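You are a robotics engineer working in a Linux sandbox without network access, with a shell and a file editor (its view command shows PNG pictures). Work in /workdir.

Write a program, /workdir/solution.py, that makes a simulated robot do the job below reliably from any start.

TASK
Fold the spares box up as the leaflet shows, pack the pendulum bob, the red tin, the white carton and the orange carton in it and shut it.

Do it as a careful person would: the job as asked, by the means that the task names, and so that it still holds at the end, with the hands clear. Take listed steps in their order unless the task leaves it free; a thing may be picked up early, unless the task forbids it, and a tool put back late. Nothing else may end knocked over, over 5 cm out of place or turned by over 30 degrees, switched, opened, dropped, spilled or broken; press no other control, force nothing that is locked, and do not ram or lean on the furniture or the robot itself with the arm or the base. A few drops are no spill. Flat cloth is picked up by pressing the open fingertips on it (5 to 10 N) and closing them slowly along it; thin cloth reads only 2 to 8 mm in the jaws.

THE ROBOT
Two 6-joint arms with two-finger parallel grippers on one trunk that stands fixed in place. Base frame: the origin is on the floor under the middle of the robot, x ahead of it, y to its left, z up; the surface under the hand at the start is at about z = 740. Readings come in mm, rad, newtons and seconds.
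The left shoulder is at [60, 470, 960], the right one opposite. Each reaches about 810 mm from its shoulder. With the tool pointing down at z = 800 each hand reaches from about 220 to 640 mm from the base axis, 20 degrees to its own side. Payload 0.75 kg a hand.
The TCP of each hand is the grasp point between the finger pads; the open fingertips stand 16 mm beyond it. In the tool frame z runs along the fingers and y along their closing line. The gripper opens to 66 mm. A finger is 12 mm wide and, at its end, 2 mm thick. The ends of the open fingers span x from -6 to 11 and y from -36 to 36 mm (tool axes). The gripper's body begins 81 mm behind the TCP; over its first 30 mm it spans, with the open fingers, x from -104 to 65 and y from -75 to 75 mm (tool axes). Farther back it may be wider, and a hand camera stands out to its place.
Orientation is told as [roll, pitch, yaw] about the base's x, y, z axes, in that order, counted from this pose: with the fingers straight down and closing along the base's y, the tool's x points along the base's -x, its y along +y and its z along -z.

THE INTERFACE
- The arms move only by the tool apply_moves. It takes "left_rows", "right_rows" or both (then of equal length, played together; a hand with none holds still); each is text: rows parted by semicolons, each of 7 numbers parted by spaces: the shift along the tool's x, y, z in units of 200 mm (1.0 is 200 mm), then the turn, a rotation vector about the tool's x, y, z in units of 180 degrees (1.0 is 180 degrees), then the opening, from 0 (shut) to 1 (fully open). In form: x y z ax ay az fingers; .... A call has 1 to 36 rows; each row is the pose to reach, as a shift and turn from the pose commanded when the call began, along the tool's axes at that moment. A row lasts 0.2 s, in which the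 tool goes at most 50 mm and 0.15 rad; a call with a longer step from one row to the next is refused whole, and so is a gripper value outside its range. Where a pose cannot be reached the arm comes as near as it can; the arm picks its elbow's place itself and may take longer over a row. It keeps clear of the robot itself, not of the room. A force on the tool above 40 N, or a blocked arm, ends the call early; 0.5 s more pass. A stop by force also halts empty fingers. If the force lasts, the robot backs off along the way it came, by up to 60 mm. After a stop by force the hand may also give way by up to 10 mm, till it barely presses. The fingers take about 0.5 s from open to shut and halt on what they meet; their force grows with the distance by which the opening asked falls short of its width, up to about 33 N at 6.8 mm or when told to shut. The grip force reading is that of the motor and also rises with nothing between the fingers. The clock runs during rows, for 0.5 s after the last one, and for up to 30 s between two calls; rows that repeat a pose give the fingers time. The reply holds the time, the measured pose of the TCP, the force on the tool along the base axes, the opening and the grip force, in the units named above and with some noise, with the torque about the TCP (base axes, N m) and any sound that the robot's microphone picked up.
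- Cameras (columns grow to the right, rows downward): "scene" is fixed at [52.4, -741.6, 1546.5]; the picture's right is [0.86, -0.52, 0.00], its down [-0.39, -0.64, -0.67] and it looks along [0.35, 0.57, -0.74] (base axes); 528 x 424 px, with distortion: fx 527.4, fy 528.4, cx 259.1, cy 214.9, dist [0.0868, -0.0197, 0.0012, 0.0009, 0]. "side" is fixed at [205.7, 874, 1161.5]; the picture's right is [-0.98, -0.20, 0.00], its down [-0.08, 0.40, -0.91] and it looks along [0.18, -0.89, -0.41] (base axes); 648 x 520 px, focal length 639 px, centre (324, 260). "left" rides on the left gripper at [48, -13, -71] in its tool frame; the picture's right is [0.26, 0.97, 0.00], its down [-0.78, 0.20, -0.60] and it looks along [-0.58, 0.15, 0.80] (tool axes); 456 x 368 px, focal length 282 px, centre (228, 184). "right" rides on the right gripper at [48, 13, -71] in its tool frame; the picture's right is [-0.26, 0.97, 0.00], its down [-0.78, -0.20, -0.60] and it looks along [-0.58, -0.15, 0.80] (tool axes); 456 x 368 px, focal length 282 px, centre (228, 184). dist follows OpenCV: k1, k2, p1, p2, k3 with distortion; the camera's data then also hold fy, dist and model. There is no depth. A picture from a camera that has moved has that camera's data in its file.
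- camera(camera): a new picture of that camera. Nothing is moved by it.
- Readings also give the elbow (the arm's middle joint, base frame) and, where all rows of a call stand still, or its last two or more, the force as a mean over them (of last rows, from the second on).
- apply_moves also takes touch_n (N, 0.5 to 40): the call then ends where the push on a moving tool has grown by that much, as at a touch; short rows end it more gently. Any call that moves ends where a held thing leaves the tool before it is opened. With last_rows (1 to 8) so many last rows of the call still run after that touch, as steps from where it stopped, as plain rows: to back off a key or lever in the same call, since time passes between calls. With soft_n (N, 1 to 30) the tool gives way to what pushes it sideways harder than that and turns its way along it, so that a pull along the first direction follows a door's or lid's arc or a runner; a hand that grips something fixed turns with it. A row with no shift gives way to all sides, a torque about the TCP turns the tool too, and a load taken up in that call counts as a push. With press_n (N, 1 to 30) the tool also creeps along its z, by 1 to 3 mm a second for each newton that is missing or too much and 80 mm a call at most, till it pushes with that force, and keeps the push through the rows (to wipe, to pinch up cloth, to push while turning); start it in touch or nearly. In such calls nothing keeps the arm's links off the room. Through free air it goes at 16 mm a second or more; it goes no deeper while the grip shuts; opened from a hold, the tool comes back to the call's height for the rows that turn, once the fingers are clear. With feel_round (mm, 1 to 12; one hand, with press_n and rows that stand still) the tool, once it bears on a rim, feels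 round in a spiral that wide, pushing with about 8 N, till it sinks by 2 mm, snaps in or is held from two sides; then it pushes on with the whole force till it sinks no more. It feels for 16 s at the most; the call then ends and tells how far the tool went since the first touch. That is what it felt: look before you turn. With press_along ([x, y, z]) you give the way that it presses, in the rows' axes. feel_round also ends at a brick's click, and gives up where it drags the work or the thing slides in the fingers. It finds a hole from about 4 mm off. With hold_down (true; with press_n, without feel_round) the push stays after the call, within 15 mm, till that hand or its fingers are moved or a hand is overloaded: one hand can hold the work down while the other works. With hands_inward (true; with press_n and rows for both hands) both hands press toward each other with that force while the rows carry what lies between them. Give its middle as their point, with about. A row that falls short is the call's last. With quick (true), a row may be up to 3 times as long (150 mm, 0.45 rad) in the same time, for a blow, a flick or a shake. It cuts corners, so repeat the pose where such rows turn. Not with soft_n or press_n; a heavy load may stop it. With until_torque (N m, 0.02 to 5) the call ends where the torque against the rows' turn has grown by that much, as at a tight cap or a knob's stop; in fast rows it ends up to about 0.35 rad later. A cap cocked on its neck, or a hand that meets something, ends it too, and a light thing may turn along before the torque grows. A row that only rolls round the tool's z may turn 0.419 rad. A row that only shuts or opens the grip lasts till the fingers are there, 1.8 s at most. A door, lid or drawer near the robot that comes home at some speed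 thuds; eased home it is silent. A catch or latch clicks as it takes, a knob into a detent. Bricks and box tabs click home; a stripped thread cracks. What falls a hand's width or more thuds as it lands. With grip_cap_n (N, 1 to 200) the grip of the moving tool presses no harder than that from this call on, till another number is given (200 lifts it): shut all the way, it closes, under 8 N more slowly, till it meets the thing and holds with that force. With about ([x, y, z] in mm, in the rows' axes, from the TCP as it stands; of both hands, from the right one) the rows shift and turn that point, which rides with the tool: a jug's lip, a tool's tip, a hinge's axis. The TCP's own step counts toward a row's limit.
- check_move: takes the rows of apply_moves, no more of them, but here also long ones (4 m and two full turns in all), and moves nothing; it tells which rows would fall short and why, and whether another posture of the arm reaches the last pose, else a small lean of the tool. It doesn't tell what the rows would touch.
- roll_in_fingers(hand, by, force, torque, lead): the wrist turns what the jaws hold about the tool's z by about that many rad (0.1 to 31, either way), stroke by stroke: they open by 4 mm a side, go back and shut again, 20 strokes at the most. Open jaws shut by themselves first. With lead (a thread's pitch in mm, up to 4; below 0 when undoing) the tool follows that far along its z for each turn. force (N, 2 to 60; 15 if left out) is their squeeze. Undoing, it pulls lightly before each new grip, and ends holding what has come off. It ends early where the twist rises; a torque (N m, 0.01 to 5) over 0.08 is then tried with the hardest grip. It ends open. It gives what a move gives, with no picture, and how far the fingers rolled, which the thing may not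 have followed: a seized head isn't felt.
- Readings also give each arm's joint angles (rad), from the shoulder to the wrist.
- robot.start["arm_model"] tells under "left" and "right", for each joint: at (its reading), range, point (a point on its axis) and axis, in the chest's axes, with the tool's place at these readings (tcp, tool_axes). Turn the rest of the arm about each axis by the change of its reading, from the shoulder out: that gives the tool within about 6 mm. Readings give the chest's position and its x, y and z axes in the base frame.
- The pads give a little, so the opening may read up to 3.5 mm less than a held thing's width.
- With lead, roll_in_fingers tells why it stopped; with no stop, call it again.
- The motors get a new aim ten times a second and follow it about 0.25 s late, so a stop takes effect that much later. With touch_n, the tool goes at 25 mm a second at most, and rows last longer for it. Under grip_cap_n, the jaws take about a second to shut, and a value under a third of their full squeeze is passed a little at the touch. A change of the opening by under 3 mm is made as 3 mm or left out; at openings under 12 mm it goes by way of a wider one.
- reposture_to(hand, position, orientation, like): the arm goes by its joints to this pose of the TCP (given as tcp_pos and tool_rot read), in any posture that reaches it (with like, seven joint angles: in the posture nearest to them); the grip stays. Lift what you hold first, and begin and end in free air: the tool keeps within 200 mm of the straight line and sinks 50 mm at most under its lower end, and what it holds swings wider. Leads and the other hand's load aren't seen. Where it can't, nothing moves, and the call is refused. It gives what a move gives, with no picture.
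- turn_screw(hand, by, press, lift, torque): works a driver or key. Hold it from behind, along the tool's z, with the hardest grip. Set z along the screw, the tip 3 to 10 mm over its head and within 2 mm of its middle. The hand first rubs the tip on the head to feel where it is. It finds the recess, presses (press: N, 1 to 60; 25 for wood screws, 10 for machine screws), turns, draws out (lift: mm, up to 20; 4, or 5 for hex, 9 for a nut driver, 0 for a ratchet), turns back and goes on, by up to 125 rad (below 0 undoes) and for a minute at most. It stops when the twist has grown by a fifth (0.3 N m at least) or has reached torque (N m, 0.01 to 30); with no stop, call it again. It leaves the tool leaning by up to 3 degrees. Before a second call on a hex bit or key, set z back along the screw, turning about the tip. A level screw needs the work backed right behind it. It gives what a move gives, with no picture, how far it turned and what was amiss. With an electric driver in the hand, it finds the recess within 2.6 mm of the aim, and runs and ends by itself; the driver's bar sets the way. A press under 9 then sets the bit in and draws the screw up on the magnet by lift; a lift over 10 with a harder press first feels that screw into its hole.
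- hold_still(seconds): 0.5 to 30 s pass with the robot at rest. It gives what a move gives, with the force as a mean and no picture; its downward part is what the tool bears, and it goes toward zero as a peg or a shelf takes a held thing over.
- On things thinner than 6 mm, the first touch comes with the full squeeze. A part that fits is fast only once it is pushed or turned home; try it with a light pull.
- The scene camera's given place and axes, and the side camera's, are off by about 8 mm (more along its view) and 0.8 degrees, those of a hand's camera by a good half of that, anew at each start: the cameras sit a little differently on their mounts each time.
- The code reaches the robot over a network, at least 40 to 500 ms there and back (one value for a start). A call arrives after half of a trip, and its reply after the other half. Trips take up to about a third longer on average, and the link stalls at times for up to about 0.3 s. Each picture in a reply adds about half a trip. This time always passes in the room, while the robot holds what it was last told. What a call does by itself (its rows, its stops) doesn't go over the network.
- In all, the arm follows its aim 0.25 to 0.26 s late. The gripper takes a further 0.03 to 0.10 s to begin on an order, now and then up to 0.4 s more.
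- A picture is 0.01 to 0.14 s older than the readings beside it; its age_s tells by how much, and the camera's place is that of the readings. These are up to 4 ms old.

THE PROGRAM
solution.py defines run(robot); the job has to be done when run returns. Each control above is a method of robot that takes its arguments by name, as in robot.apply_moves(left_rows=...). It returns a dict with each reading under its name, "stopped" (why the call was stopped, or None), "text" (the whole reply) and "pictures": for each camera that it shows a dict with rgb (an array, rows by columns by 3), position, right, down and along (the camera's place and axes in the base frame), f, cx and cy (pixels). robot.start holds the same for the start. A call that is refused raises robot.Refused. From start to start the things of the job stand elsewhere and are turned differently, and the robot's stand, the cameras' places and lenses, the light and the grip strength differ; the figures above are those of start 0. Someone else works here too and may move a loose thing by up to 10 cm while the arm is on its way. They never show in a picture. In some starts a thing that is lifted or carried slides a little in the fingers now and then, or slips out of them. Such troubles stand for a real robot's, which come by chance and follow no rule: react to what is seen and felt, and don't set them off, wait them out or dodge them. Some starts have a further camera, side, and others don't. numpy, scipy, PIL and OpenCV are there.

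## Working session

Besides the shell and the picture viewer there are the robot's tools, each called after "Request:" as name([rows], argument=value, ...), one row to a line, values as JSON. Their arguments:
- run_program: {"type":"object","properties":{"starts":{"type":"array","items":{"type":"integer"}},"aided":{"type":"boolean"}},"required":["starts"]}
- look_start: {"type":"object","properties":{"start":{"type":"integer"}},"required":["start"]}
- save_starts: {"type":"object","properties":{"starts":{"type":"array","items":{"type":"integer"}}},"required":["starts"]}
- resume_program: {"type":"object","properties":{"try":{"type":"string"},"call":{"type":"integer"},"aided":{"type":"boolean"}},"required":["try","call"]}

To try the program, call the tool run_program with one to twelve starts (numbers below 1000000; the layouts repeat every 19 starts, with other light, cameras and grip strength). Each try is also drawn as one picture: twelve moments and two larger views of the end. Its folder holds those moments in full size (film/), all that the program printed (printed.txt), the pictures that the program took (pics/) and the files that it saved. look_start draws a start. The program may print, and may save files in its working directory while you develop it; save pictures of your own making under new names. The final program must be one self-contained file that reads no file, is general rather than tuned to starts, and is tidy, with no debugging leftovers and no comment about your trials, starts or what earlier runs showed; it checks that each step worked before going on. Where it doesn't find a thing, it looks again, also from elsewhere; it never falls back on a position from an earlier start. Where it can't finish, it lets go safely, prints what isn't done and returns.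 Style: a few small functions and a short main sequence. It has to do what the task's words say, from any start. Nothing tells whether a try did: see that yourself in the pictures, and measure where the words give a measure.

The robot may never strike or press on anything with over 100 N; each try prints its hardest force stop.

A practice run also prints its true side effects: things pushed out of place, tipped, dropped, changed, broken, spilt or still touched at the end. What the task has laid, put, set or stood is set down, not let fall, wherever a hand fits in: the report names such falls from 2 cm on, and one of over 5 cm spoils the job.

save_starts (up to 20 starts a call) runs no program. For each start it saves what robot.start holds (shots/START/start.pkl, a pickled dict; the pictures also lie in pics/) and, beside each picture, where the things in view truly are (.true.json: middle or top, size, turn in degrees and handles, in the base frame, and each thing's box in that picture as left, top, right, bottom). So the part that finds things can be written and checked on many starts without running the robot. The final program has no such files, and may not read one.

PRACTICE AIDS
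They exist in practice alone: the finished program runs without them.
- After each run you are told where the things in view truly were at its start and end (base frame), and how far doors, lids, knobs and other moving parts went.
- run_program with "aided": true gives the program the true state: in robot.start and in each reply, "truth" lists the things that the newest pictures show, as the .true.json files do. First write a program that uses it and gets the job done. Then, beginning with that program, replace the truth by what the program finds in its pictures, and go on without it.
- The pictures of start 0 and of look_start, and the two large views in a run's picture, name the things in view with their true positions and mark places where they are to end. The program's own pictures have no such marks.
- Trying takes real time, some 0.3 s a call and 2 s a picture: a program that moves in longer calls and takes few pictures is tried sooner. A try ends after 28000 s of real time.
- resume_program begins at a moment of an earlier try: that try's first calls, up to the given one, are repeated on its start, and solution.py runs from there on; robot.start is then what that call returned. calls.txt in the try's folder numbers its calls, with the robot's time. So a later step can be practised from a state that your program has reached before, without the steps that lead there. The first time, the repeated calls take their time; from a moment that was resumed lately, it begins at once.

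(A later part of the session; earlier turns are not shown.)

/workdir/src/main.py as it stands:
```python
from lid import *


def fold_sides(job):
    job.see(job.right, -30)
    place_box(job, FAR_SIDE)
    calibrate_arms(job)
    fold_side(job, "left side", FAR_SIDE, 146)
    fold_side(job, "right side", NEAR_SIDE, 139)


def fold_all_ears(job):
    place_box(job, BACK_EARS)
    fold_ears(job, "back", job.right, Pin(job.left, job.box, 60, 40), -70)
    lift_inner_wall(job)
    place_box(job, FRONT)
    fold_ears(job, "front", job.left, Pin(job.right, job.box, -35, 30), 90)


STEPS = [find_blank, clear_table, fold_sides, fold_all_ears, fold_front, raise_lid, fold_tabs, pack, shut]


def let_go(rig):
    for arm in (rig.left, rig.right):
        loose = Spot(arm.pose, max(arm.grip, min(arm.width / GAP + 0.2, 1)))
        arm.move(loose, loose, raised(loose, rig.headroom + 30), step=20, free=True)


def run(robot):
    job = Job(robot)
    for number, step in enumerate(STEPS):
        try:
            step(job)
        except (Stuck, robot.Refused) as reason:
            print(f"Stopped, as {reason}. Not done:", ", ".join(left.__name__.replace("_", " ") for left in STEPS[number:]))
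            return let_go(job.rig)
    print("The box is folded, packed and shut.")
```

```bash
cd /workdir && cat logs.sh c.sh go.sh build.py && cat dev2.py && ls runs | tail -12
```

```text
#!/bin/bash
# logs.sh [grep args]: logs of the last batch
b=$(ls -d /workdir/runs/* | tail -1 | sed 's/_start.*//')
for d in ${b}_*; do echo "#### $(basename $d) $(stat -c %y $d/start.pkl $d/log.txt | cut -c12-19 | xargs)"; if [ $# -gt 0 ]; then grep -E "$@" $d/log.txt; else cat $d/log.txt; fi | sed -E 's/  +/ /g; s/\[ /[/g; s/ \]/]/g; s/stopped in //; s/; the commanded.*//; s/\(the readings.*//'; done
#!/bin/bash
# compact filter for logs
sed -E 's/  +/ /g; s/\[ /[/g; s/ \]/]/g; s/; the comman.*//; s/\(the read.*//; s/\. / /g; s/\.\]/]/g' | cut -c1-${1:-175}
#!/bin/bash
# go.sh "args of play"
printf 'import sys; sys.path.insert(0,"/workdir")\nimport dev2\ndef run(robot): dev2.play(robot,%s)\n' "$1" > /workdir/solution.py
# joins src/*.py into one self-contained file
import re,sys
parts=[open(f'/workdir/src/{m}.py').read() for m in 'core sight things look carry fold lid main'.split()]
parts[0]=parts[0][:parts[0].index('def note(')]
s='\n\n\n'.join(re.sub(r'(?m)^from (\w+ import \*|scipy.optimize import least_squares)\n','',p).strip('\n') for p in parts)+'\n'
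s=re.sub(r'(?m)^ *note\(.*\n','',s).replace('from scipy.spatial','from scipy.optimize import least_squares\nfrom scipy.spatial')
s=open('/workdir/src/head.txt').read()+s
compile(s,'solution','exec'); open(sys.argv[1] if len(sys.argv)>1 else '/workdir/solution.py','w').write(s); print(s.count('\n'),'lines')
# development wrapper: logs the truth beside the program's estimates, saves and restores its state
import sys, pickle, os, time, traceback
sys.path.insert(0,'/workdir/src')
from main import *
import main
np.set_printoptions(precision=1,suppress=True,linewidth=250)
SHORT={'front wall':'F','wall top':'T','inner wall':'I','right side':'RS','left side':'LS','right front ear':'RF','left front ear':'LF','right back ear':'RB','left back ear':'LB','back wall':'B','lid':'LID','left lid wing':'LW','right lid wing':'RW','lid flap':'FL'}
SHOW={'fold_sides':'LS RS LF LB RF RB','fold_all_ears':'LS RS LF LB RF RB I T','fold_front':'LS RS LF RF F T I','raise_lid':'B LID LB RB F','fold_tabs':'B LID LW RW FL','pack':'B LID','shut':'B LID LW RW FL LB RB'}
class Spy:
    def __init__(s,robot):
        s._r=robot; s.start=robot.start; s.Refused=robot.Refused; s.T={}; s.n=0; s.fresh=set(); s.show=''; s.log=lambda *a:None; s.note(robot.start); s.t=0
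    def note(s,r):
        s.fresh=set()
        for t in r.get('truth',[]) or []: s.T[t['name']]=t; s.fresh.add(t['name'])
    def __getattr__(s,k):
        f=getattr(s._r,k)
        def g(**kw):
            r=f(**kw); s.n+=1; s.note(r); s.t=r.get('time_s',s.t)
            if r.get('stopped'): s.log('!! %d STOP %s'%(s.n,r['stopped'][11:70].split(';')[0]),*([] if 'held' in r['stopped'] else [(vec(*r[k+'_tcp_pos']).round(),vec(*r[k+'_wrist_force']).round(),r[k+'_joint angles'][4:]) for k in ('left','right') if k in r['stopped']]))
            for m in re.findall(r'(?im)^.*(?:click|thud|crack|sound|heard|micro).*$',r.get('text','')): s.log('!! %d %s'%(s.n,m[:80]))
            return r
        return g
    def box(s):
        b=s.T['spares box']; return frame([*b['centre'][:2],740],turn(Z,b['yaw']+180))
    def angles(s): return {k:s.T['spares box '+k]['now'] for k,v in SHORT.items() if 'spares box '+k in s.T}
    def ang(s,est=None):
        if 'spares box' not in s.T: return ''
        b=s.T['spares box']
        o='box %d %d %.0f%s |'%(*b['centre'][:2],(b['yaw']+360)%360-180,' t%s'%b['tilt'] if b['tilt'] else '')
        for k,v in SHORT.items():
            n='spares box '+k
            if n in s.T and v in s.show.split() and (abs(s.T[n]['now'])>1 or est and abs(est[k])>2):
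                o+=' %s%s%.0f'%(v,'=' if n in s.fresh else '~',s.T[n]['now'])+('(%+.0f)'%(est[k]-s.T[n]['now']) if est and abs(est[k]-s.T[n]['now'])>2.5 else '')
        return o
def play(robot,resume=None,until=None,verbose=(),only=None,steps=None,pics=False):
    if steps:
        import exp; main.STEPS=[getattr(exp,k) for k in steps]
    f=open('log.txt','w',buffering=1); log=lambda *a: print(*a,file=f)
    s=Spy(robot); s.log=log; first=0; G=np.eye(4); t0=time.time()
    if resume:
        S=pickle.load(open(f'/workdir/runs/{resume[0]}/state_{resume[1]}.pkl','rb'))
        now=s.start; s.start=S['start']; job=Job(s); job.rig.last=now if 'left_tcp_pos' in now else S['last']; s.n=resume[1]; s.T={**S['T'],**s.T}
        for a in (job.left,job.right):
            o=S[a.side]; a.errors=o['errors']; a.row=Row(*[o[k] for k in Row._fields])
        job.know(Box(S['box'],S['angles'])); G=S['G']; first=S['step']; job.rig.abroad={getattr(job.rig,k) for k in S.get('abroad',())}
    else: job=Job(s)
    aided='spares box' in s.T
    os.makedirs('views',exist_ok=True); plain=job.view
    def view(name):
        v=plain(name); a=v.arm
        pickle.dump(dict(picture={**v.picture,'rgb':cv2.imencode('.png',v.picture['rgb'])[1]},name=name,q=v.q,width=a and a.width,errors=a and a.errors,gains=job.gains[name],T=dict(s.T),fresh=s.fresh,G=G,box=job.box and (job.box.T,job.box.angles)),open('views/%04d.pkl'%s.n,'wb'))
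        return v
    job.view=view; pickle.dump({k:v for k,v in s.start.items()},open('start.pkl','wb'))
    def hook(tag,*a):
        nonlocal G
        if tag=='see':
            fit,card,mat,lost=a; e=untwist(inv(G@s.box())@fit.box.T) if aided else np.zeros(6)
            log('%d see%s'%(s.n,' LOST' if lost else ''),vec(e[0],e[1],e[5]*57),'n%d m%.1f%%'%(sum(fit.matched.values()),100*mat/max(card,1)),s.ang(fit.box.angles) if aided else (fit.box.T[:2,3],round(heading(fit.box.T[:3,0])),{SHORT[k]:round(x) for k,x in fit.box.angles.items() if SHORT[k] in s.show.split()}))
        elif tag=='sighted':
            n=[sum(f.matched.values()) for v,f in a[0]]
            if sum(k>100 for k in n)<6: log(s.n,'matched',n)
        elif tag=='dbg':
            a[0](s,log,lambda: Box(job.box.T,s.angles()),G)
        elif tag=='calibrated':
            if aided: s.camera(camera='scene'); G=job.box.T@inv(s.box())
            log(s.n,'cal',len(a[0]),a[0].max().round(1),'G',put(G,s.box()[:3,3])-s.box()[:3,3] if aided else '','%.1f'%heading(G[:3,0]))
        elif tag=='find':
            name,place,yaw,score=a; t=s.T.get(name)
            if t and 'bob' in name: t=dict(t,yaw=t['yaw']+90,centre=vec(*t['centre'])-turn(Z,t['yaw'])@Y*6)
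            e=(place-put(G,(*t['centre'][:2],740)))[:2] if t and aided else np.zeros(2)
            if 'find' in verbose or score<0.65 or abs(e).max()>3: log('%d find'%s.n,name,place[:2].round(),'%.2f'%score,e,'dyaw %.0f'%((yaw-t['yaw']+90)%180-90) if t and aided else '')
        elif tag in ('aside','pack'):
            g,place=a; log('%d %s'%(s.n,tag),g.thing.name,g.arm.side,g.thing.place[:2].round(),'->',place[:2].round(),'lean %.0f w%d cost %.0f'%(np.arccos(-g.R[2,2])/DEG,g.width,g.cost))
        elif step.__name__ in verbose:
            arm=a[0]
            if aided and pics: s.camera(camera='scene' if tag.split()[0] in ('push','grip','twisted','tuck','tucked','pressed') else arm.side)
            Bi=inv(job.box.T)
            log('%d  %s'%(s.n,tag),*[put(Bi,arm.tip(k)) for k in (1,-1)],(Bi[:3,:3]@vec(*arm.read('wrist_force'))).round().astype(int),'g',arm.width,arm.read('grasp_force'),s.ang() if aided else '')
    note.hook=hook
    try:
        for k,step in enumerate(main.STEPS):
            if k<first or only and step.__name__ not in only: continue
            s.show=SHOW.get(step.__name__,getattr(step,'show','')); step(job)
            S=dict(start=s.start,last=job.rig.last,T=s.T,box=job.box.T,angles=job.box.angles,G=G,step=k+1,abroad=[a.side for a in job.rig.abroad])
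            for a in (job.left,job.right): S[a.side]=dict(a.row._asdict(),errors=a.errors)
            pickle.dump(S,open(f'state_{s.n}.pkl','wb')); log('== %s done at call %d, %d s, real %d s cpu %d'%(step.__name__,s.n,s.t,time.time()-t0,time.process_time()))
            if step.__name__==until: break
        else: log('ALL DONE')
    except Stuck as why: log('STUCK in',step.__name__,s.n,why)
    except Exception: log(traceback.format_exc()[-1500:])
096_start26
096_start27
096_start28
097_start20
097_start21
097_start22
097_start29
097_start30
097_start31
097_start33
097_start35
097_start37
```

```bash
cd /workdir && cat src/core.py
```

```text
import re
from collections import Counter, namedtuple
from itertools import product

import numpy as np
import cv2
from scipy.spatial.transform import Rotation

DEG = np.pi / 180
X, Y, Z = np.eye(3)
TABLE = 740.0
JOINTS = [0, 1, 3, 4, 5, 6]
GAP = 66.0
TIP = np.array([2.7, 0.0, 16.0])
STIFFNESS = np.array([82, 295, 283, 46, 60, 15])
STAND = (180, 842)
REST = {"left": (320, 400, 960), "right": (300, -570, 980)}
HULL = np.array([(x, y, z) for y0, z, xs in ((36, 16, (-2, 8)), (75, -75, (-30, 35)), (25, -65, (65,)), (25, -90, (-104,)), (30, -200, (-30, 30)))
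                 for x in xs for y in (-y0, y0)], float)
Row = namedtuple("Row", "aim grip sense wanted load")
Spot = namedtuple("Spot", "T grip load", defaults=[np.zeros(6)])


def vec(*a):
    return np.array(a, float)


def unit(a):
    return a / np.linalg.norm(a)


def turn(axis, degrees):
    return cv2.Rodrigues(unit(vec(*axis)) * degrees * DEG)[0]


def cos_sin(degrees):
    return np.cos(degrees * DEG), np.sin(degrees * DEG)


def heading(way):
    return np.arctan2(way[1], way[0]) / DEG


def lean(toward, degrees):
    """The way that fingers point when they lean by so much from straight down, their tips toward a direction."""
    return unit(toward * (1, 1, 0)) * np.sin(degrees * DEG) - Z * np.cos(degrees * DEG)


def rotvec(R):
    return Rotation.from_matrix(R).as_rotvec()


def frame(p=(0, 0, 0), R=np.eye(3)):
    T = np.eye(4)
    T[:3, :3], T[:3, 3] = R, p
    return T


def twist(x):
    return frame(x[:3], cv2.Rodrigues(vec(*x[3:6]))[0])


def untwist(T):
    return np.r_[T[:3, 3], rotvec(T[:3, :3])]


def camera_frame(picture):
    axes = np.column_stack([picture[name] for name in ("right", "down", "along")])
    return frame(picture["position"], Rotation.from_matrix(axes).as_matrix())


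def inv(T):
    return frame(-T[:3, :3].T @ T[:3, 3], T[:3, :3].T)


def put(T, points):
    return np.asarray(points, float) @ T[:3, :3].T + T[:3, 3]


def about(point, R):
    return frame(point - R @ point, R)


def blend(A, B, t):
    R = A[:3, :3] @ cv2.Rodrigues(t * rotvec(A[:3, :3].T @ B[:3, :3]))[0]
    return frame(A[:3, 3] + t * (B[:3, 3] - A[:3, 3]), R)


def clear_of_stand(T):
    points = put(T, HULL)
    return bool(np.all((points[:, 0] > STAND[0]) | (points[:, 2] > STAND[1])))


class Arm:
    """One arm: its kinematics, the errors of its readings, and moves that allow for joint friction."""

    def __init__(self, rig, side):
        model = rig.robot.start["arm_model"][side]
        chest = vec(*rig.robot.start["chest position"])
        self.rig, self.side = rig, side
        self.zero = vec(*model["at"])[JOINTS]
        self.limits = np.array(model["range"])[JOINTS]
        self.points = np.array(model["point"])[JOINTS] + chest
        self.axes = np.array([unit(vec(*a)) for a in np.array(model["axis"])[JOINTS]])
        self.home = frame(model["tcp"] + chest, Rotation.from_matrix(np.array(model["tool_axes"]).T).as_matrix())
        self.errors = np.zeros(17)
        self.mount = inv(self.forward(self.q)[0]) @ camera_frame(rig.robot.start["pictures"][side])
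        self.row = Row(self.q, 1.0, np.zeros(6), self.q, np.zeros(6))

    def read(self, key):
        return self.rig.last[f"{self.side}_{key}"]

    @property
    def q(self):
        return vec(*self.read("joint angles"))[JOINTS]

    @property
    def grip(self):
        return self.row.grip

    @property
    def pose(self):
        return self.truly(self.q)[0]

    @property
    def width(self):
        return self.read("grip_width")

    def tip(self, finger=0):
        return tip_of(self.pose, self.width / GAP, finger)

    def out_to(self, point):
        """The level way from the shoulder to a point."""
        return (point - self.points[1]) * (1, 1, 0)

    def truly(self, q, errors=None):
        """Where the tool really is at readings q, and its Jacobian: the errors are joint offsets, then the shoulder's shift and tilt."""
        errors = self.errors if errors is None else errors
        T, J, _ = self.forward(q + errors[:6])
        return frame(self.points[1]) @ twist([*errors[6:11], 0]) @ frame(-self.points[1]) @ T, J

    def eye(self, q, errors=None):
        """Where the hand's camera really is at readings q: the last six errors are those of its mount."""
        errors = self.errors if errors is None else errors
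        return self.truly(q, errors)[0] @ self.mount @ twist(errors[11:])

    def forward(self, q):
        T, points, axes = np.eye(4), np.zeros((6, 3)), np.zeros((6, 3))
        for j in range(6):
            points[j], axes[j] = put(T, self.points[j]), T[:3, :3] @ self.axes[j]
            T = T @ about(self.points[j], cv2.Rodrigues(self.axes[j] * (q[j] - self.zero[j]))[0])
        T = T @ self.home
        return T, np.vstack([np.cross(axes, T[:3, 3] - points).T, axes.T]), points

    def solve(self, goal, q):
        """Joint readings near q that put the tool truly at goal, and what is left over in mm."""
        weight = vec(1, 1, 1, 150, 150, 150)
        for _ in range(40):
            T, J = self.truly(q)
            miss = weight * np.r_[goal[:3, 3] - T[:3, 3], rotvec(goal[:3, :3] @ T[:3, :3].T)]
            if np.linalg.norm(miss) < 0.05:
                break
            J = J * weight[:, None]
            dq = np.linalg.solve(J.T @ J + 20 * np.eye(6), J.T @ miss)
            q = np.clip(q + dq * min(1, 0.3 / np.abs(dq).max()), self.limits[:, 0] + 0.04, self.limits[:, 1] - 0.04)
        return q, np.linalg.norm(miss)

    def lag(self, q, sense, press=0):
        """By how much each joint trails its aim when it has last moved in the given sense; pressing down takes weight off the gears."""
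        points = self.forward(q)[2]
        reach, borne = np.linalg.norm((points[4] - points[1])[:2]) / 500, max(0.2, abs(1 - press / 14))
        return sense * vec(3, 12 * reach * borne, 8.5 * borne, 4.5, 4.5, 4.5) / 1000 + vec(0, -2 * reach, 0, 0, -1, 0) / 1000

    def plan(self, way, step, spin, slack):
        """Rows along straight lines through way, a list of Spots."""
        rows = [self.row]
        last = Spot(self.truly(self.row.wanted)[0], self.grip, self.row.load)
        for goal in way:
            count = max(rows_between(last.T, goal.T, step, spin), int(np.ceil(np.linalg.norm((goal.load - last.load)[:3]) / 10)))
            for t in np.arange(1, count + 1) / count:
                q, miss = self.solve(blend(last.T, goal.T, t), rows[-1].wanted)
                if miss > slack:
                    raise Stuck(f"the {self.side} hand cannot reach {goal.T[:3, 3].round()}")
                rows += self.onward(rows[-1], q, last.grip + t * (goal.grip - last.grip), last.load + t * (goal.load - last.load))
            last = goal
        return rows[1:]

    def onward(self, row, q, grip, load=np.zeros(6)):
        """The rows after a row that bring the joints to q while the tool pushes with a load."""
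        sense = np.clip(row.sense + (q - row.wanted) / 0.001, -1, 1)
        aim = q + self.lag(q, sense, -load[2]) + self.truly(q)[1].T @ load / 1000 / STIFFNESS
        return self.toward(row.aim, Row(aim, grip, sense, q, load))

    def toward(self, aim, row):
        """Rows that are short enough, from an aim to a row."""
        parts = rows_between(self.forward(aim)[0], self.forward(row.aim)[0], 46, 8)
        return [row._replace(aim=aim + share * (row.aim - aim)) for share in np.arange(1, parts + 1) / parts]

    def text(self, rows):
        back, lines = inv(self.forward(self.row.aim)[0]), []
        for row in rows:
            T = back @ self.forward(row.aim)[0]
            lines.append(" ".join(f"{x:.6f}" for x in [*T[:3, 3] / 200, *rotvec(T[:3, :3]) / np.pi, np.clip(row.grip, 0, 1)]))
        return ";".join(lines)

    def move(self, *way, **options):
        return self.rig.move({self: way}, **options)

    def posture(self, T, near=None):
        """Joint readings that put the tool at T with the wrist well inside its range, or None."""
        q = vec(heading(self.out_to(T[:3, 3])) * DEG * self.axes[0, 2], 0.5, 1.4, 0, 1.2, 0)
        tilt = self.truly(q)[0][:3, :3].T @ T[:3, :3]
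        q[5] = np.arctan2(tilt[1, 0] - tilt[0, 1], tilt[0, 0] + tilt[1, 1]) * np.sign(self.axes[5] @ self.home[:3, 2])
        q, miss = self.solve(T, q if near is None else near)
        return q if miss < 1 and q[4] > 0.3 and abs(q[5]) < 2.9 and clear_of_stand(T) else None

    def strain(self, *way):
        """How far the wrist has to twist to follow a way; infinite if it is out of reach."""
        q, most = None, 0
        for spot in way:
            q = self.posture(spot.T, q)
            if q is None:
                return np.inf
            most = max(most, abs(q[5]))
        return most

    def reaches(self, *way):
        return self.strain(*way) < np.inf

    def swing(self, row, goal, grip):
        """The rows after a row that turn the joints evenly to goal, but do not let the tool sag."""
        rows, (A, B) = [row], (self.truly(q)[0] for q in (row.wanted, goal))
        count = max(rows_between(A, B, 36, 7), int(abs(goal - row.wanted).max() / 0.13))
        for t in np.arange(1, count + 1) / count:
            q = row.wanted + t * (goal - row.wanted)
            q = self.solve(raised(Spot(self.truly(q)[0], 0), A[2, 3] + t * (B[2, 3] - A[2, 3])).T, q)[0]
            rows += self.onward(rows[-1], q, row.grip + t * (grip - row.grip))
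        return rows[1:]

    def rest(self):
        self.fly(Spot(frame(REST[self.side], aimed(Y)), 1))
        self.rig.abroad.discard(self)

    def travel(self, *way, over=None, stay=False):
        """Fly somewhere, once the other arm is out of the way; that one may stay if it has said so."""
        for arm in self.rig.abroad - {self}:
            arm.rest()
        self.rig.abroad = set() if stay else {self}
        self.fly(*way, over=over)

    def fly(self, *way, over=None):
        """Move through free air, above the box or above a given height."""
        over = self.rig.headroom if over is None else over
        if not self.reaches(*way):
            raise Stuck(f"the {self.side} hand cannot reach {way[-1].T[:3, 3].round()}")
        for _ in range(2):
            rows = self.plan([raised(Spot(self.truly(self.row.wanted)[0], self.grip), over)], 36, 7, np.inf)
            q = self.posture(way[0].T)
            for spot in (raised(way[0], over), *way):
                near = self.posture(spot.T, q)
                if near is not None:
                    rows, q = rows + self.swing(rows[-1], near, spot.grip), near
            if self.rig.play({self: rows}, free=True):
                return
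        raise Stuck(f"the {self.side} arm is blocked")


def raised(spot, height):
    return spot._replace(T=frame(Z * max(height - spot.T[2, 3], 0)) @ spot.T)


def rows_between(A, B, step, spin):
    shift, angle = np.linalg.norm(B[:3, 3] - A[:3, 3]), np.linalg.norm(rotvec(A[:3, :3].T @ B[:3, :3]))
    return int(max(shift / step, angle / (spin * DEG))) + 1


class Stuck(Exception):
    """The job cannot go on."""


class Rig:
    """The robot with its two arms and its newest readings."""

    def __init__(self, robot):
        self.robot, self.last, self.headroom, self.heard = robot, robot.start, TABLE + 100, ""
        self.left, self.right = Arm(self, "left"), Arm(self, "right")
        self.abroad = {self.left, self.right}

    def move(self, ways, step=30, spin=6, free=False, **options):
        """Take the arms along their ways together; in free air a way may fall short."""
        return self.play({arm: arm.plan(way, step, spin, np.inf if free else 12) for arm, way in ways.items()}, free, **options)

    def play(self, plans, free, **options):
        """Play the arms' rows; false if a force stopped them. A stop sets the aims of both arms to where they are."""
        moved = list(plans)
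        while any(plans.values()):
            length = min(36, max(map(len, plans.values())))
            part = {arm: (rows + [rows[-1] if rows else arm.row] * length)[:length] for arm, rows in plans.items()}
            self.last = self.robot.apply_moves(**{f"{arm.side}_rows": arm.text(rows) for arm, rows in part.items()}, **options)
            self.heard += str(self.last.get("heard", ""))
            stopped = self.last["stopped"]
            slipped = re.search(r"row (\d+).*held thing", stopped or "")
            done = int(slipped[1]) if slipped else length
            for arm, rows in part.items():
                arm.row, plans[arm] = rows[done - 1], plans[arm][done:]
            for arm in (self.left, self.right) if stopped else ():
                if slipped:
                    plans[arm] = arm.toward(arm.q, arm.row) + plans.get(arm, [])
                arm.row = arm.row._replace(aim=arm.q, wanted=arm.q, load=np.zeros(6))
            if stopped and not slipped:
                return False
        for arm in moved if free else ():
            arm.row = arm.row._replace(aim=arm.q + arm.lag(arm.q, arm.row.sense), wanted=arm.q, load=np.zeros(6))
        return True


def hand(tip, R, grip, finger=0, push=np.zeros(3)):
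    """The Spot that puts a fingertip at tip, pushing with a force: finger is +1 or -1 along the tool's y, or 0 for their middle."""
    lever = R @ (TIP + Y * finger * (grip * GAP / 2 + 0.8))
    return Spot(frame(tip - lever, R), grip, np.r_[push, np.cross(lever, push)])


def tip_of(T, grip, finger=0):
    return put(T, TIP + Y * finger * (grip * GAP / 2 + 0.8))


def aimed(closing, pointing=-Z):
    """The tool's axes for fingers that point as given and close as nearly as can be along closing."""
    z = unit(pointing)
    y = unit(closing - (closing @ z) * z)
    return np.column_stack([np.cross(y, z), y, z])


def note(*args):
    note.hook(*args)


note.hook = lambda *args: None
```

```bash
cd /workdir && cat src/sight.py src/things.py src/look.py
```

```text
from core import *
from scipy.optimize import least_squares

CARD = 3.0
MAT, BROWN = -0.5, 0.39
FINGER = np.array([(x, y, z) for z, xs, thick in ((20, (-7, 12), 6), (-45, (-26, 19), 24)) for x in xs for y in (-3, thick)], float)
SIDE = [(86.5, -83.3), (136, -83.3), (136, 83.3), (86.5, 83.3)]
EAR = [(88.5, 83.3), (134.3, 83.3), (134.3, 122), (124.5, 142), (88.5, 142)]
WING = [(82, -293), (124, -278), (124, -190), (116, -172), (107, -159), (95, -148.5), (82, -143)]


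def mirrored(outline, u=-1, v=1):
    return [(a * u, b * v) for a, b in outline]


def whole(half):
    return half + mirrored(half)[::-1]


Panel = namedtuple("Panel", "parent crease axis outline")
PANELS = {
    "base": Panel(None, (0, 0), X, whole([(86.5, -86.5), (86.5, 86.5)])),
    "left side": Panel("base", (86.5, 0), -Y, SIDE),
    "right side": Panel("base", (-86.5, 0), Y, mirrored(SIDE)),
    "left front ear": Panel("left side", (0, 83.3), X, EAR),
    "right front ear": Panel("right side", (0, 83.3), X, mirrored(EAR)),
    "left back ear": Panel("left side", (0, -83.3), -X, mirrored(EAR, 1, -0.995)),
    "right back ear": Panel("right side", (0, -83.3), -X, mirrored(EAR, -1, -0.995)),
    "front wall": Panel("base", (0, 86.5), X, whole([(86, 86.5), (86, 135.5)])),
    "wall top": Panel("front wall", (0, 135.5), X, whole([(83.5, 135.5), (83.5, 142.3)])),
    "inner wall": Panel("wall top", (0, 142.3), X, whole([(83.5, 142.3), (80.5, 189.5), (64, 189.5), (62, 193), (33, 193), (31, 189.5)])),
    "back wall": Panel("base", (0, -86.5), -X, whole([(85, -135.7), (85, -86.5)])),
    "lid": Panel("back wall", (0, -135.7), -X, whole([(82.5, -299.7), (82.5, -135.7)])),
    "left lid wing": Panel("lid", (82, 0), -Y, WING),
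    "right lid wing": Panel("lid", (-82, 0), Y, mirrored(WING)),
    "lid flap": Panel("lid", (0, -299.7), -X, whole([(66, -341), (78, -299.7)])),
}
CREASES = list(PANELS)[1:]


class Box:
    """The spares box: where its base lies, and how many degrees each crease is folded."""

    def __init__(self, T, angles=()):
        self.T, self.angles = T, {**dict.fromkeys(CREASES, 0.0), **dict(angles)}

    def bent(self, angles):
        return Box(self.T, {**self.angles, **angles})

    def outlines(self):
        return [put(T, [(*corner, CARD / 2) for corner in PANELS[name].outline]) for name, T in self.frames().items()]

    def frames(self):
        found = {"base": self.T}
        for name in CREASES:
            panel = PANELS[name]
            found[name] = found[panel.parent] @ about(vec(*panel.crease, CARD / 2), turn(panel.axis, self.angles[name]))
        return found

    def at(self, *point):
        return put(self.T, point)

    def along(self, *direction):
        return self.T[:3, :3] @ vec(*direction)


def rim(outline, step=4):
    """Points round an outline, and the way it runs at each."""
    corners = np.array([(*corner, 0) for corner in outline], float)
    points, ways = [], []
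    for a, b in zip(corners, np.roll(corners, -1, 0)):
        count = int(np.linalg.norm(b - a) / step) + 1
        points += [a + (b - a) * t for t in (np.arange(count) + 0.5) / count]
        ways += [unit(b - a)] * count
    return np.array(points), np.array(ways)


RIMS = {name: rim(panel.outline) for name, panel in PANELS.items()}


def cast_of(rgb):
    """The gains that take a camera's colour cast out, judged by the blue mat."""
    logs = np.log(cv2.GaussianBlur(rgb.astype(np.float32), (0, 0), 1.5) + 4)
    red, green = logs[..., 0] - logs[..., 2], logs[..., 1] - logs[..., 2]
    blue = (red < -0.08) & (green < 0) & (rgb.max(2) > 60)
    blue &= abs(red - np.median(red[blue])) < 0.12
    return np.exp(vec(MAT - np.median(red[blue]), 0.7 * MAT - np.median(green[blue]), 0)).astype(np.float32)


class View:
    """A picture, and the place it was taken from."""

    def __init__(self, picture, gains, arm=None):
        self.picture, self.arm, self.q = picture, arm, arm.q if arm else None
        self.T = arm.eye(self.q) if arm else camera_frame(picture)
        self.rgb = cv2.GaussianBlur(picture["rgb"].astype(np.float32), (0, 0), 0.7) * gains
        self.chroma = -np.diff(np.log(self.rgb + 4)) * (self.rgb.max(2, keepdims=True) > 25)
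        for side in (1, -1) if arm else ():
            finger = put(arm.truly(self.q)[0], (FINGER + Y * arm.width / 2) * (1, side, 1))
            self.chroma[self.covered([finger]) > 0] = np.nan
        self.warmth = self.chroma.sum(2)
        self.card = np.float32(abs(self.warmth - BROWN) < 0.22) - (self.warmth < MAT / 2)

    def covered(self, shapes):
        """The pixels that convex shapes cover, each given by its corners."""
        mask = np.zeros(self.rgb.shape[:2], np.float32)
        for pixels in map(self.project, shapes):
            pixels = pixels[np.isfinite(pixels[:, 0])]
            if len(pixels):
                cv2.fillConvexPoly(mask, cv2.convexHull(np.int32((pixels - 0.5) * 8)), 1, shift=3)
        return mask

    def rectified(self, image, points):
        return sample(image, self.project(points))

    def project(self, points):
        """Pixels of points; not a number for those far out of view."""
        local = put(inv(self.T), points)
        x, y = np.moveaxis(local[..., :2] / np.where(local[..., 2:] > 15, local[..., 2:], np.nan), -1, 0)
        k1, k2, p1, p2, k3 = self.picture.get("dist", np.zeros(5))
        r = np.where(x * x + y * y < (1.5 if k1 else 30), x * x + y * y, np.nan)
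        bulge = 1 + r * (k1 + r * (k2 + r * k3))
        x, y = x * bulge + 2 * p1 * x * y + p2 * (r + 2 * x * x), y * bulge + 2 * p2 * x * y + p1 * (r + 2 * y * y)
        c = self.picture
        return np.stack([x * c["f"] + c["cx"], y * c.get("fy", c["f"]) + c["cy"]], -1)


def sample(image, pixels):
    at = np.nan_to_num(pixels - 0.5, nan=-9).astype(np.float32)
    return cv2.remap(image, at[..., 0], at[..., 1], cv2.INTER_LINEAR, borderValue=(np.nan,) * 3)


def grid(low, high, step, z):
    x, y = np.meshgrid(np.arange(low[0], high[0], step), np.arange(low[1], high[1], step))
    return np.stack([x, y, np.full_like(x, z)], -1).astype(float)


def search_box(views, angles=(), step=4.0):
    """Lay the box's outline over the pictures at every turn, layer by layer, and give the place where it covers most card."""
    table, half = grid((-150, -1050), (1000, 550), step, TABLE + CARD), int(370 / step)
    layers = {}
    for outline in Box(np.eye(4), angles).outlines():
        layers.setdefault(int(outline[:, 2].mean() // 30), []).append(outline)
    seen = {k: sum(np.nan_to_num(view.rectified(view.card, table + Z * (np.vstack(layer)[:, 2].mean() - CARD / 2))) for view in views)
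            for k, layer in layers.items()}
    found = []
    for yaw in np.arange(-75, 76, 3):
        shapes = {k: np.zeros((2 * half + 1,) * 2, np.float32) for k in layers}
        for k, layer in layers.items():
            for outline in layer:
                cv2.fillPoly(shapes[k], [np.int32(np.round((outline @ turn(Z, yaw).T)[:, :2] / step + half))], 1)
        shapes[0] -= (cv2.dilate(shapes[0], np.ones((13, 13))) - shapes[0]) * (len(layers) == 1)
        scores = sum(cv2.filter2D(seen[k], -1, shapes[k], borderType=cv2.BORDER_CONSTANT) for k in layers)
        _, score, _, (column, row) = cv2.minMaxLoc(scores)
        found.append((score, frame(table[row, column] - CARD * Z, turn(Z, yaw))))
    return Box(max(found, key=lambda pair: pair[0])[1], angles)


def overlap(views, box):
    """How many pixels of card and how many of mat the box covers in the views."""
    outlines = box.outlines()
    shown = np.concatenate([view.card[view.covered(outlines) > 0] for view in views])
    return np.sum(shown > 0), np.sum(shown < 0)


def silhouette(view, box):
    """Points of the box that should stand out against the background: their panels, places and outward ways in the picture."""
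    slabs, found = [], []
    for name, T in box.frames().items():
        points, ways = RIMS[name]
        lower = 1.8 if T[2, 2] > 0.99 else 0.5
        faces = put(T, [points + lower * Z, points + CARD * Z])
        slabs.append(faces.reshape(-1, 3))
        pixels = view.project(faces)
        run = view.project(faces[0] + ways @ T[:3, :3].T) - pixels[0]
        length = np.linalg.norm(run, axis=1)
        good = np.isfinite(pixels.sum((0, 2))) & (length > 0.25)
        for sign in (1, -1):
            out = sign * run[good, ::-1] * (1, -1) / length[good, None]
            upper = ((pixels[1] - pixels[0])[good] * out).sum(1) > 0
            found.append((np.full(len(out), name), np.where(upper[:, None], faces[1, good], faces[0, good]), out))
    names, points, out = map(np.concatenate, zip(*found))
    if not len(names):
        return names, points, out
    free = (sample(view.covered(slabs), view.project(points)[:, None] + vec(2, 4, 6)[:, None] * out[:, None]) < 0.5).all(1)
    return names[free], points[free], out[free]


def edge_offsets(view, pixels, out, reach):
    """How far out from each pixel the card gives way to the mat; not a number where it doesn't."""
    steps = np.arange(-reach - 3, reach + 3.1, 0.5)
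    line = pixels[:, None] + steps[:, None] * out[:, None]
    warmth, excess = np.nan_to_num(sample(view.warmth, line)), sample(view.rgb[..., 0] - view.rgb[..., 2], line)
    crossing = (warmth[:, :-12] > 0.15) & (warmth[:, 12:] < -0.2)
    score = crossing * (warmth[:, 5:-7] - warmth[:, 7:-5]) * np.exp(-0.5 * (steps[6:-6] / reach) ** 2)
    first = score.argmax(1)
    window = np.take_along_axis(excess, first[:, None] + np.arange(13), 1)
    card, mat = window[:, 1:3].mean(1, keepdims=True), window[:, -3:-1].mean(1, keepdims=True)
    offsets = steps[first + 2] - 0.25 + 0.5 * np.clip((window[:, 2:11] - mat) / (card - mat + 1e-6), 0, 1).sum(1)
    return np.where(score.max(1) > 0.04, offsets, np.nan)


def edge_equations(view, box, reach, without):
    """The measured offsets of the silhouette, and how they depend on the box's pose and creases."""
    names, points, out = silhouette(view, box)
    if not len(names):
        return np.zeros((0, 6 + len(CREASES))), np.zeros(0), names
    pixels, frames = view.project(points), box.frames()
    slope = np.stack([((view.project(points + 0.1 * axis) - pixels) * out).sum(1) * 10 for axis in np.eye(3)], 1)
    local = slope @ box.T[:3, :3]
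    J = np.hstack([local, np.cross(put(inv(box.T), points), local), np.zeros((len(points), len(CREASES)))])
    for name in set(names):
        mine = names == name
        while name != "base":
            panel, T = PANELS[name], frames[name]
            lever = points[mine] - put(T, (*panel.crease, CARD / 2))
            J[mine, 6 + CREASES.index(name)] = (np.cross(T[:3, :3] @ panel.axis, lever) * slope[mine]).sum(1)
            name = panel.parent
    unwanted = J[:, [6 + CREASES.index(name) for name in without]].any(1)
    return np.nan_to_num(J), np.where(unwanted, np.nan, edge_offsets(view, pixels, out, reach)), names


Fit = namedtuple("Fit", "box spread matched")
FREE = vec(40, 40, 40, 0.1, 0.1, 0.1)
ON_TABLE = vec(15, 15, 0.7, 0.003, 0.003, 0.08)


def fit_box(views, box, doubt=ON_TABLE, loose=(), without=(), reaches=(20, 14, 9, 6, 4, 3)):
    """Fit the box to its outline in the views, without what hangs on some creases; loose names the creases that may give, with degrees."""
    prior = np.r_[doubt, [dict(loose).get(name, 0.01) * DEG for name in CREASES]] ** -2.0
    x, fitted = np.zeros(len(prior)), box
    for reach in reaches:
        J, offsets, names = map(np.concatenate, zip(*[edge_equations(view, fitted, reach, without) for view in views]))
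        r, step, blur = np.nan_to_num(offsets), np.zeros(len(x)), max(0.6, reach / 5)
        for widen in (4, 2, 1, 1, 1):
            weight = np.isfinite(offsets) / (1 + ((r - J @ step) / (blur * widen)) ** 2) / (3 * blur) ** 2
            H = J.T @ (J * weight[:, None]) + np.diag(prior)
            step = np.linalg.solve(H, J.T @ (weight * r) - prior * x)
        x += step
        fitted = Box(box.T @ twist(x), {name: box.angles[name] + x[6 + k] / DEG for k, name in enumerate(CREASES)})
    return Fit(fitted, np.linalg.inv(H), Counter(names[abs(offsets - J @ step) < 1.2]))


def refit(views, box, doubts):
    """Fit the box anew; the creases in doubt are first tried through their ranges of angles, the expected ones winning a tie."""
    def merit(angles):
        card, mat = overlap(views, fitted.bent(angles))
        return card - 2 * mat - 3 * sum(abs(angle - box.angles[name]) for name, angle in angles.items())
    loose = {name: 8 if name in doubts else 3 for name, angle in box.angles.items() if abs(angle) > 2 or name in doubts}
    widest = box.bent({name: low for name, (low, _) in doubts.items()})
    fitted = Box(fit_box(views, widest, loose=loose, without=doubts).box.T, box.angles)
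    coarse = product(*[np.linspace(*ends, 6) for ends in doubts.values()])
    best = max([{name: box.angles[name] for name in doubts}, *(dict(zip(doubts, angles)) for angles in coarse)], key=merit)
    for name, (low, high) in [*doubts.items()] * 2:
        best = max(({**best, name: angle} for angle in np.arange(low, high + 1, 4)), key=merit)
    return fit_box(views, fitted.bent(best), loose=loose, reaches=(12, 8, 5, 3))


ARM_DOUBT = np.r_[vec(2, 0.5, 0.5, 3, 3, 3) * DEG, 8, 8, 4, vec(0.4, 0.4) * DEG, 4, 4, 4, vec(0.4, 0.4, 0.4) * DEG]


def calibrate(sightings):
    """Find each arm's errors from views of the flat blank and their fits; give the blank, and by how much each view disagrees."""
    arms = list(dict.fromkeys(view.arm for view, _ in sightings))
    floor = np.diag(vec(0.6, 0.6, 0.6, 0.002, 0.002, 0.002) ** 2)
    terms = [(view, inv(fit.box.T) @ view.T, np.linalg.cholesky(np.linalg.inv(fit.spread[:6, :6] + floor)).T) for view, fit in sightings]
    start = level(sightings[0][1].box.T)

    def unpack(x):
        return dict(zip(arms, x[:-3].reshape(-1, 17) * ARM_DOUBT)), start @ twist([100 * x[-3], 100 * x[-2], 0, 0, 0, x[-1]])

    def misses(x):
        errors, place = unpack(x)
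        return np.concatenate([x] + [weight @ untwist(seen @ inv(view.arm.eye(view.q, errors[view.arm])) @ place) for view, seen, weight in terms])

    best = least_squares(misses, np.zeros(17 * len(arms) + 3), loss="soft_l1", f_scale=2, max_nfev=20)
    errors, place = unpack(best.x)
    for arm in arms:
        arm.errors = errors[arm]
    return Box(place), np.sqrt(np.mean(best.fun[len(best.x):].reshape(-1, 6) ** 2, 1))


def level(T):
    """The same place, laid flat on the table."""
    return frame((*T[:2, 3], TABLE), turn(Z, heading(T[:3, 0])))
from sight import *

Kind = namedtuple("Kind", "length width heights hues enough")
KINDS = {
    "pendulum bob": Kind(55, 55, (5, 12), (70, 105), 0.5),
    "red tin": Kind(52, 52, (3, 19), (-25, 30), 0.4),
    "orange carton": Kind(60, 45, (3, 20), (33, 70), 0.58),
    "white carton": Kind(75, 30, (3, 19), None, 0.55),
}
Thing = namedtuple("Thing", "name place yaw")
CARD_CHROMA, WHITE_CHROMA = vec(0.17, 0.22), vec(-0.02, -0.08)


def oddness(view, box):
    """How surely each pixel shows something that is neither mat nor box."""
    least, hidden = view.rgb.min(2), np.isnan(view.warmth)
    usual = cv2.medianBlur(np.uint8(np.where(hidden, np.median(least[~hidden]), least).clip(0, 255)), 151)
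    off_mat = np.maximum((view.warmth - 0.05) / 0.3, (np.log((least + 4) / (usual + 4.0)) - 0.25) / 0.3)
    off_card = np.minimum((np.linalg.norm(view.chroma - CARD_CHROMA, axis=2) - 0.12) / 0.12, (view.warmth - MAT / 2) / 0.1)
    on_box = cv2.dilate(view.covered(box.outlines()), np.ones((5, 5))) > 0
    return np.float32(np.where(on_box, off_card, off_mat).clip(0, 1))


def seen_mean(maps):
    """The mean of maps where they show anything."""
    count = np.isfinite(maps).sum(0)
    return np.float32(np.nansum(maps, 0) / np.where(count, count, np.nan))


def template(kind, yaw, step):
    """Weights that add up to one over a thing's shape and to minus one round it."""
    offsets = np.arange(-round(48 / step), round(48 / step) + 1) * step
    along, across, _ = np.moveaxis(np.stack(np.meshgrid(offsets, offsets, 0), -1)[:, :, 0] @ turn(Z, yaw), -1, 0)
    outside = np.hypot(along, across) - kind.width / 2
    if kind.length > kind.width:
        outside = np.maximum(abs(along) - kind.length / 2, abs(across) - kind.width / 2)
    inner, ring = (np.clip(0.5 - (outside - rim) / step, 0, 1) for rim in (0, 7))
    return np.float32(inner / inner.sum() - (ring - inner) / (ring - inner).sum())


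class Scene:
    """What some views show of the loose things on the table."""

    def __init__(self, views, box):
        self.views, self.odd = views, [oddness(view, box) for view in views]

    def solid(self, points, heights):
        """How surely something fills the room over points of the table, at all of these heights."""
        return seen_mean([np.min([view.rectified(odd, points + Z * height) for height in heights], 0) for view, odd in zip(self.views, self.odd)])

    def colour(self, points, blur):
        """The strength and hue of the colour at points; the views with least glare count most."""
        tints = [view.rectified(view.chroma, points) - WHITE_CHROMA for view in self.views]
        tints = np.array([cv2.GaussianBlur(np.nan_to_num(tint), (0, 0), blur) for tint in tints])
        weights = np.sum(tints ** 2, -1, keepdims=True) + 1e-6
        red, yellow = np.moveaxis(np.sum(tints * weights, 0) / weights.sum(0), -1, 0)
        return np.hypot(red, yellow), np.arctan2(yellow, red) / DEG

    def match(self, kind, points, yaws):
        """The score, place and turn at which a kind's shape and colour fit best."""
        step, found = points[0, 1, 0] - points[0, 0, 0], []
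        solid = np.nan_to_num(self.solid(points, kind.heights), nan=0.3)
        strength, hue = self.colour(points + Z * kind.heights[-1], 7 / step)
        coloured = strength < 0.2 if kind.hues is None else (strength > 0.15) & (kind.hues[0] < hue) & (hue < kind.hues[1])
        for yaw in yaws if kind.length > kind.width else (0,):
            _, score, _, (column, row) = cv2.minMaxLoc(cv2.filter2D(solid, -1, template(kind, yaw, step)) * coloured)
            found.append((score, points[row, column], yaw))
        return max(found, key=lambda hit: hit[0])

    def find(self, name, low, high, leeway=0):
        """The thing of that name between two corners on the table, or None."""
        kind = KINDS[name]
        _, place, yaw = self.match(kind, grid(low, high, 3, TABLE), range(0, 180, 10))
        score, place, yaw = self.match(kind, grid(place - 56, place + 56, 1, TABLE), range(yaw - 8, yaw + 9))
        if name == "pendulum bob":
            tab = self.solid(place + np.array([[(r * np.cos(a), r * np.sin(a), 0) for a in np.arange(0, 360, 5) * DEG] for r in (32, 35)]), (9,))
            yaw = 5 * np.argmax(sum(np.roll(np.nansum(tab, 0), shift) for shift in (-2, -1, 0, 1, 2)))
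        note("find", name, place, yaw, score)
        return Thing(name, place, yaw) if score > kind.enough - leeway else None
from things import *

HANDY = {"left": vec(340, 260, 950), "right": vec(340, -400, 950)}
TURNS = [(-70, 10, -20), (-60, -10, 25), (-25, 30, 0), (-10, -15, -30), (10, -15, 30), (25, 30, 0), (60, -10, -25), (70, 10, 20)]


class Job:
    """The robot, its cameras, and what it knows of the box."""

    def __init__(self, robot):
        self.rig = Rig(robot)
        self.left, self.right = self.rig.left, self.rig.right
        self.gains = {name: cast_of(picture["rgb"]) for name, picture in robot.start["pictures"].items()}
        self.box = None

    def view(self, name):
        return View(self.rig.robot.camera(camera=name)["pictures"][name], self.gains[name], getattr(self.rig, name, None))

    def look(self, arm, target, turns, distance=330):
        """Views of a target between the open fingers, with the wrist at about each yaw, pitch and roll."""
        views, sight = [], arm.mount[:3, :3] @ turn(X, 6) @ Z
        for yaw, pitch, roll in turns:
            R = turn(Z, heading(arm.out_to(target)) + yaw) @ turn(Y, pitch) @ turn(X, roll) @ aimed(Y)
            wish = np.clip(target - R @ (sight * distance + arm.mount[:3, 3]), (280, -999, self.rig.headroom + 30), (470, 999, 1150))
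            for retreat in np.arange(0, 0.8, 0.08):
                place = wish + retreat * (HANDY[arm.side] - wish)
                swivel = Rotation.align_vectors([unit(target - place - R @ arm.mount[:3, 3])], [R @ sight])[0].as_matrix()
                spot = Spot(frame(place, swivel @ R), 1)
                if arm.reaches(spot):
                    arm.travel(spot)
                    views.append(self.view(arm.side))
                    break
        return views

    def know(self, box):
        self.box = box
        self.rig.headroom = max(np.vstack(box.outlines())[:, 2].max() + 50, TABLE + 100)

    def see(self, arm, v, doubts=()):
        """Look at the box about v and bring its place and creases up to date; doubts gives creases' least, likely and greatest angles."""
        doubts = dict(doubts)
        self.know(self.box.bent({name: angles[1] for name, angles in doubts.items()}))
        box, views = self.box, []
        for turns in ([(-35, 12, 0), (35, 12, 0)], [(0, 25, 0), (60, 5, 15)], [(-60, 5, -15), (0, -10, 0)]):
            views = views[-1:] + self.look(arm, box.at(0, v, 20), turns)
            for lost in (False, True):
                box = search_box(views, self.box.angles) if lost else box
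                fit = refit(views, box, {name: angles[::2] for name, angles in doubts.items()})
                card, mat = overlap(views, fit.box)
                note("see", fit, card, mat, lost)
                if sum(fit.matched.values()) > 90 and mat < 0.012 * card:
                    return self.know(Box(level(fit.box.T), fit.box.angles))
        raise Stuck("the box is not to be seen as it should be")


def calibrate_arms(job):
    """Learn from the flat blank how far the arms' readings are off."""
    for _ in range(3):
        sightings = []
        for arm, v in ((job.right, -40), (job.left, 20)):
            fits = [(view, fit_box([view], search_box([view]), FREE)) for view in job.look(arm, job.box.at(0, v, 0), TURNS, 310)]
            note("sighted", fits)
            sightings += [(view, fit) for view, fit in fits if sum(fit.matched.values()) > 60]
        while min(sum(view.arm is arm for view, _ in sightings) for arm in (job.left, job.right)) >= 4:
            box, misses = calibrate(sightings)
            if misses.max() < 2:
                job.know(box)
                note("calibrated", misses)
                return
            del sightings[misses.argmax()]
    raise Stuck("the flat blank is not to be found")


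def find_blank(job):
    views = [job.view("scene"), job.view("right")]
    job.know(search_box(views + job.look(job.right, vec(400, -280, TABLE), [(-30, 10, 0), (30, 10, 0)], 400)))
    calibrate_arms(job)
```

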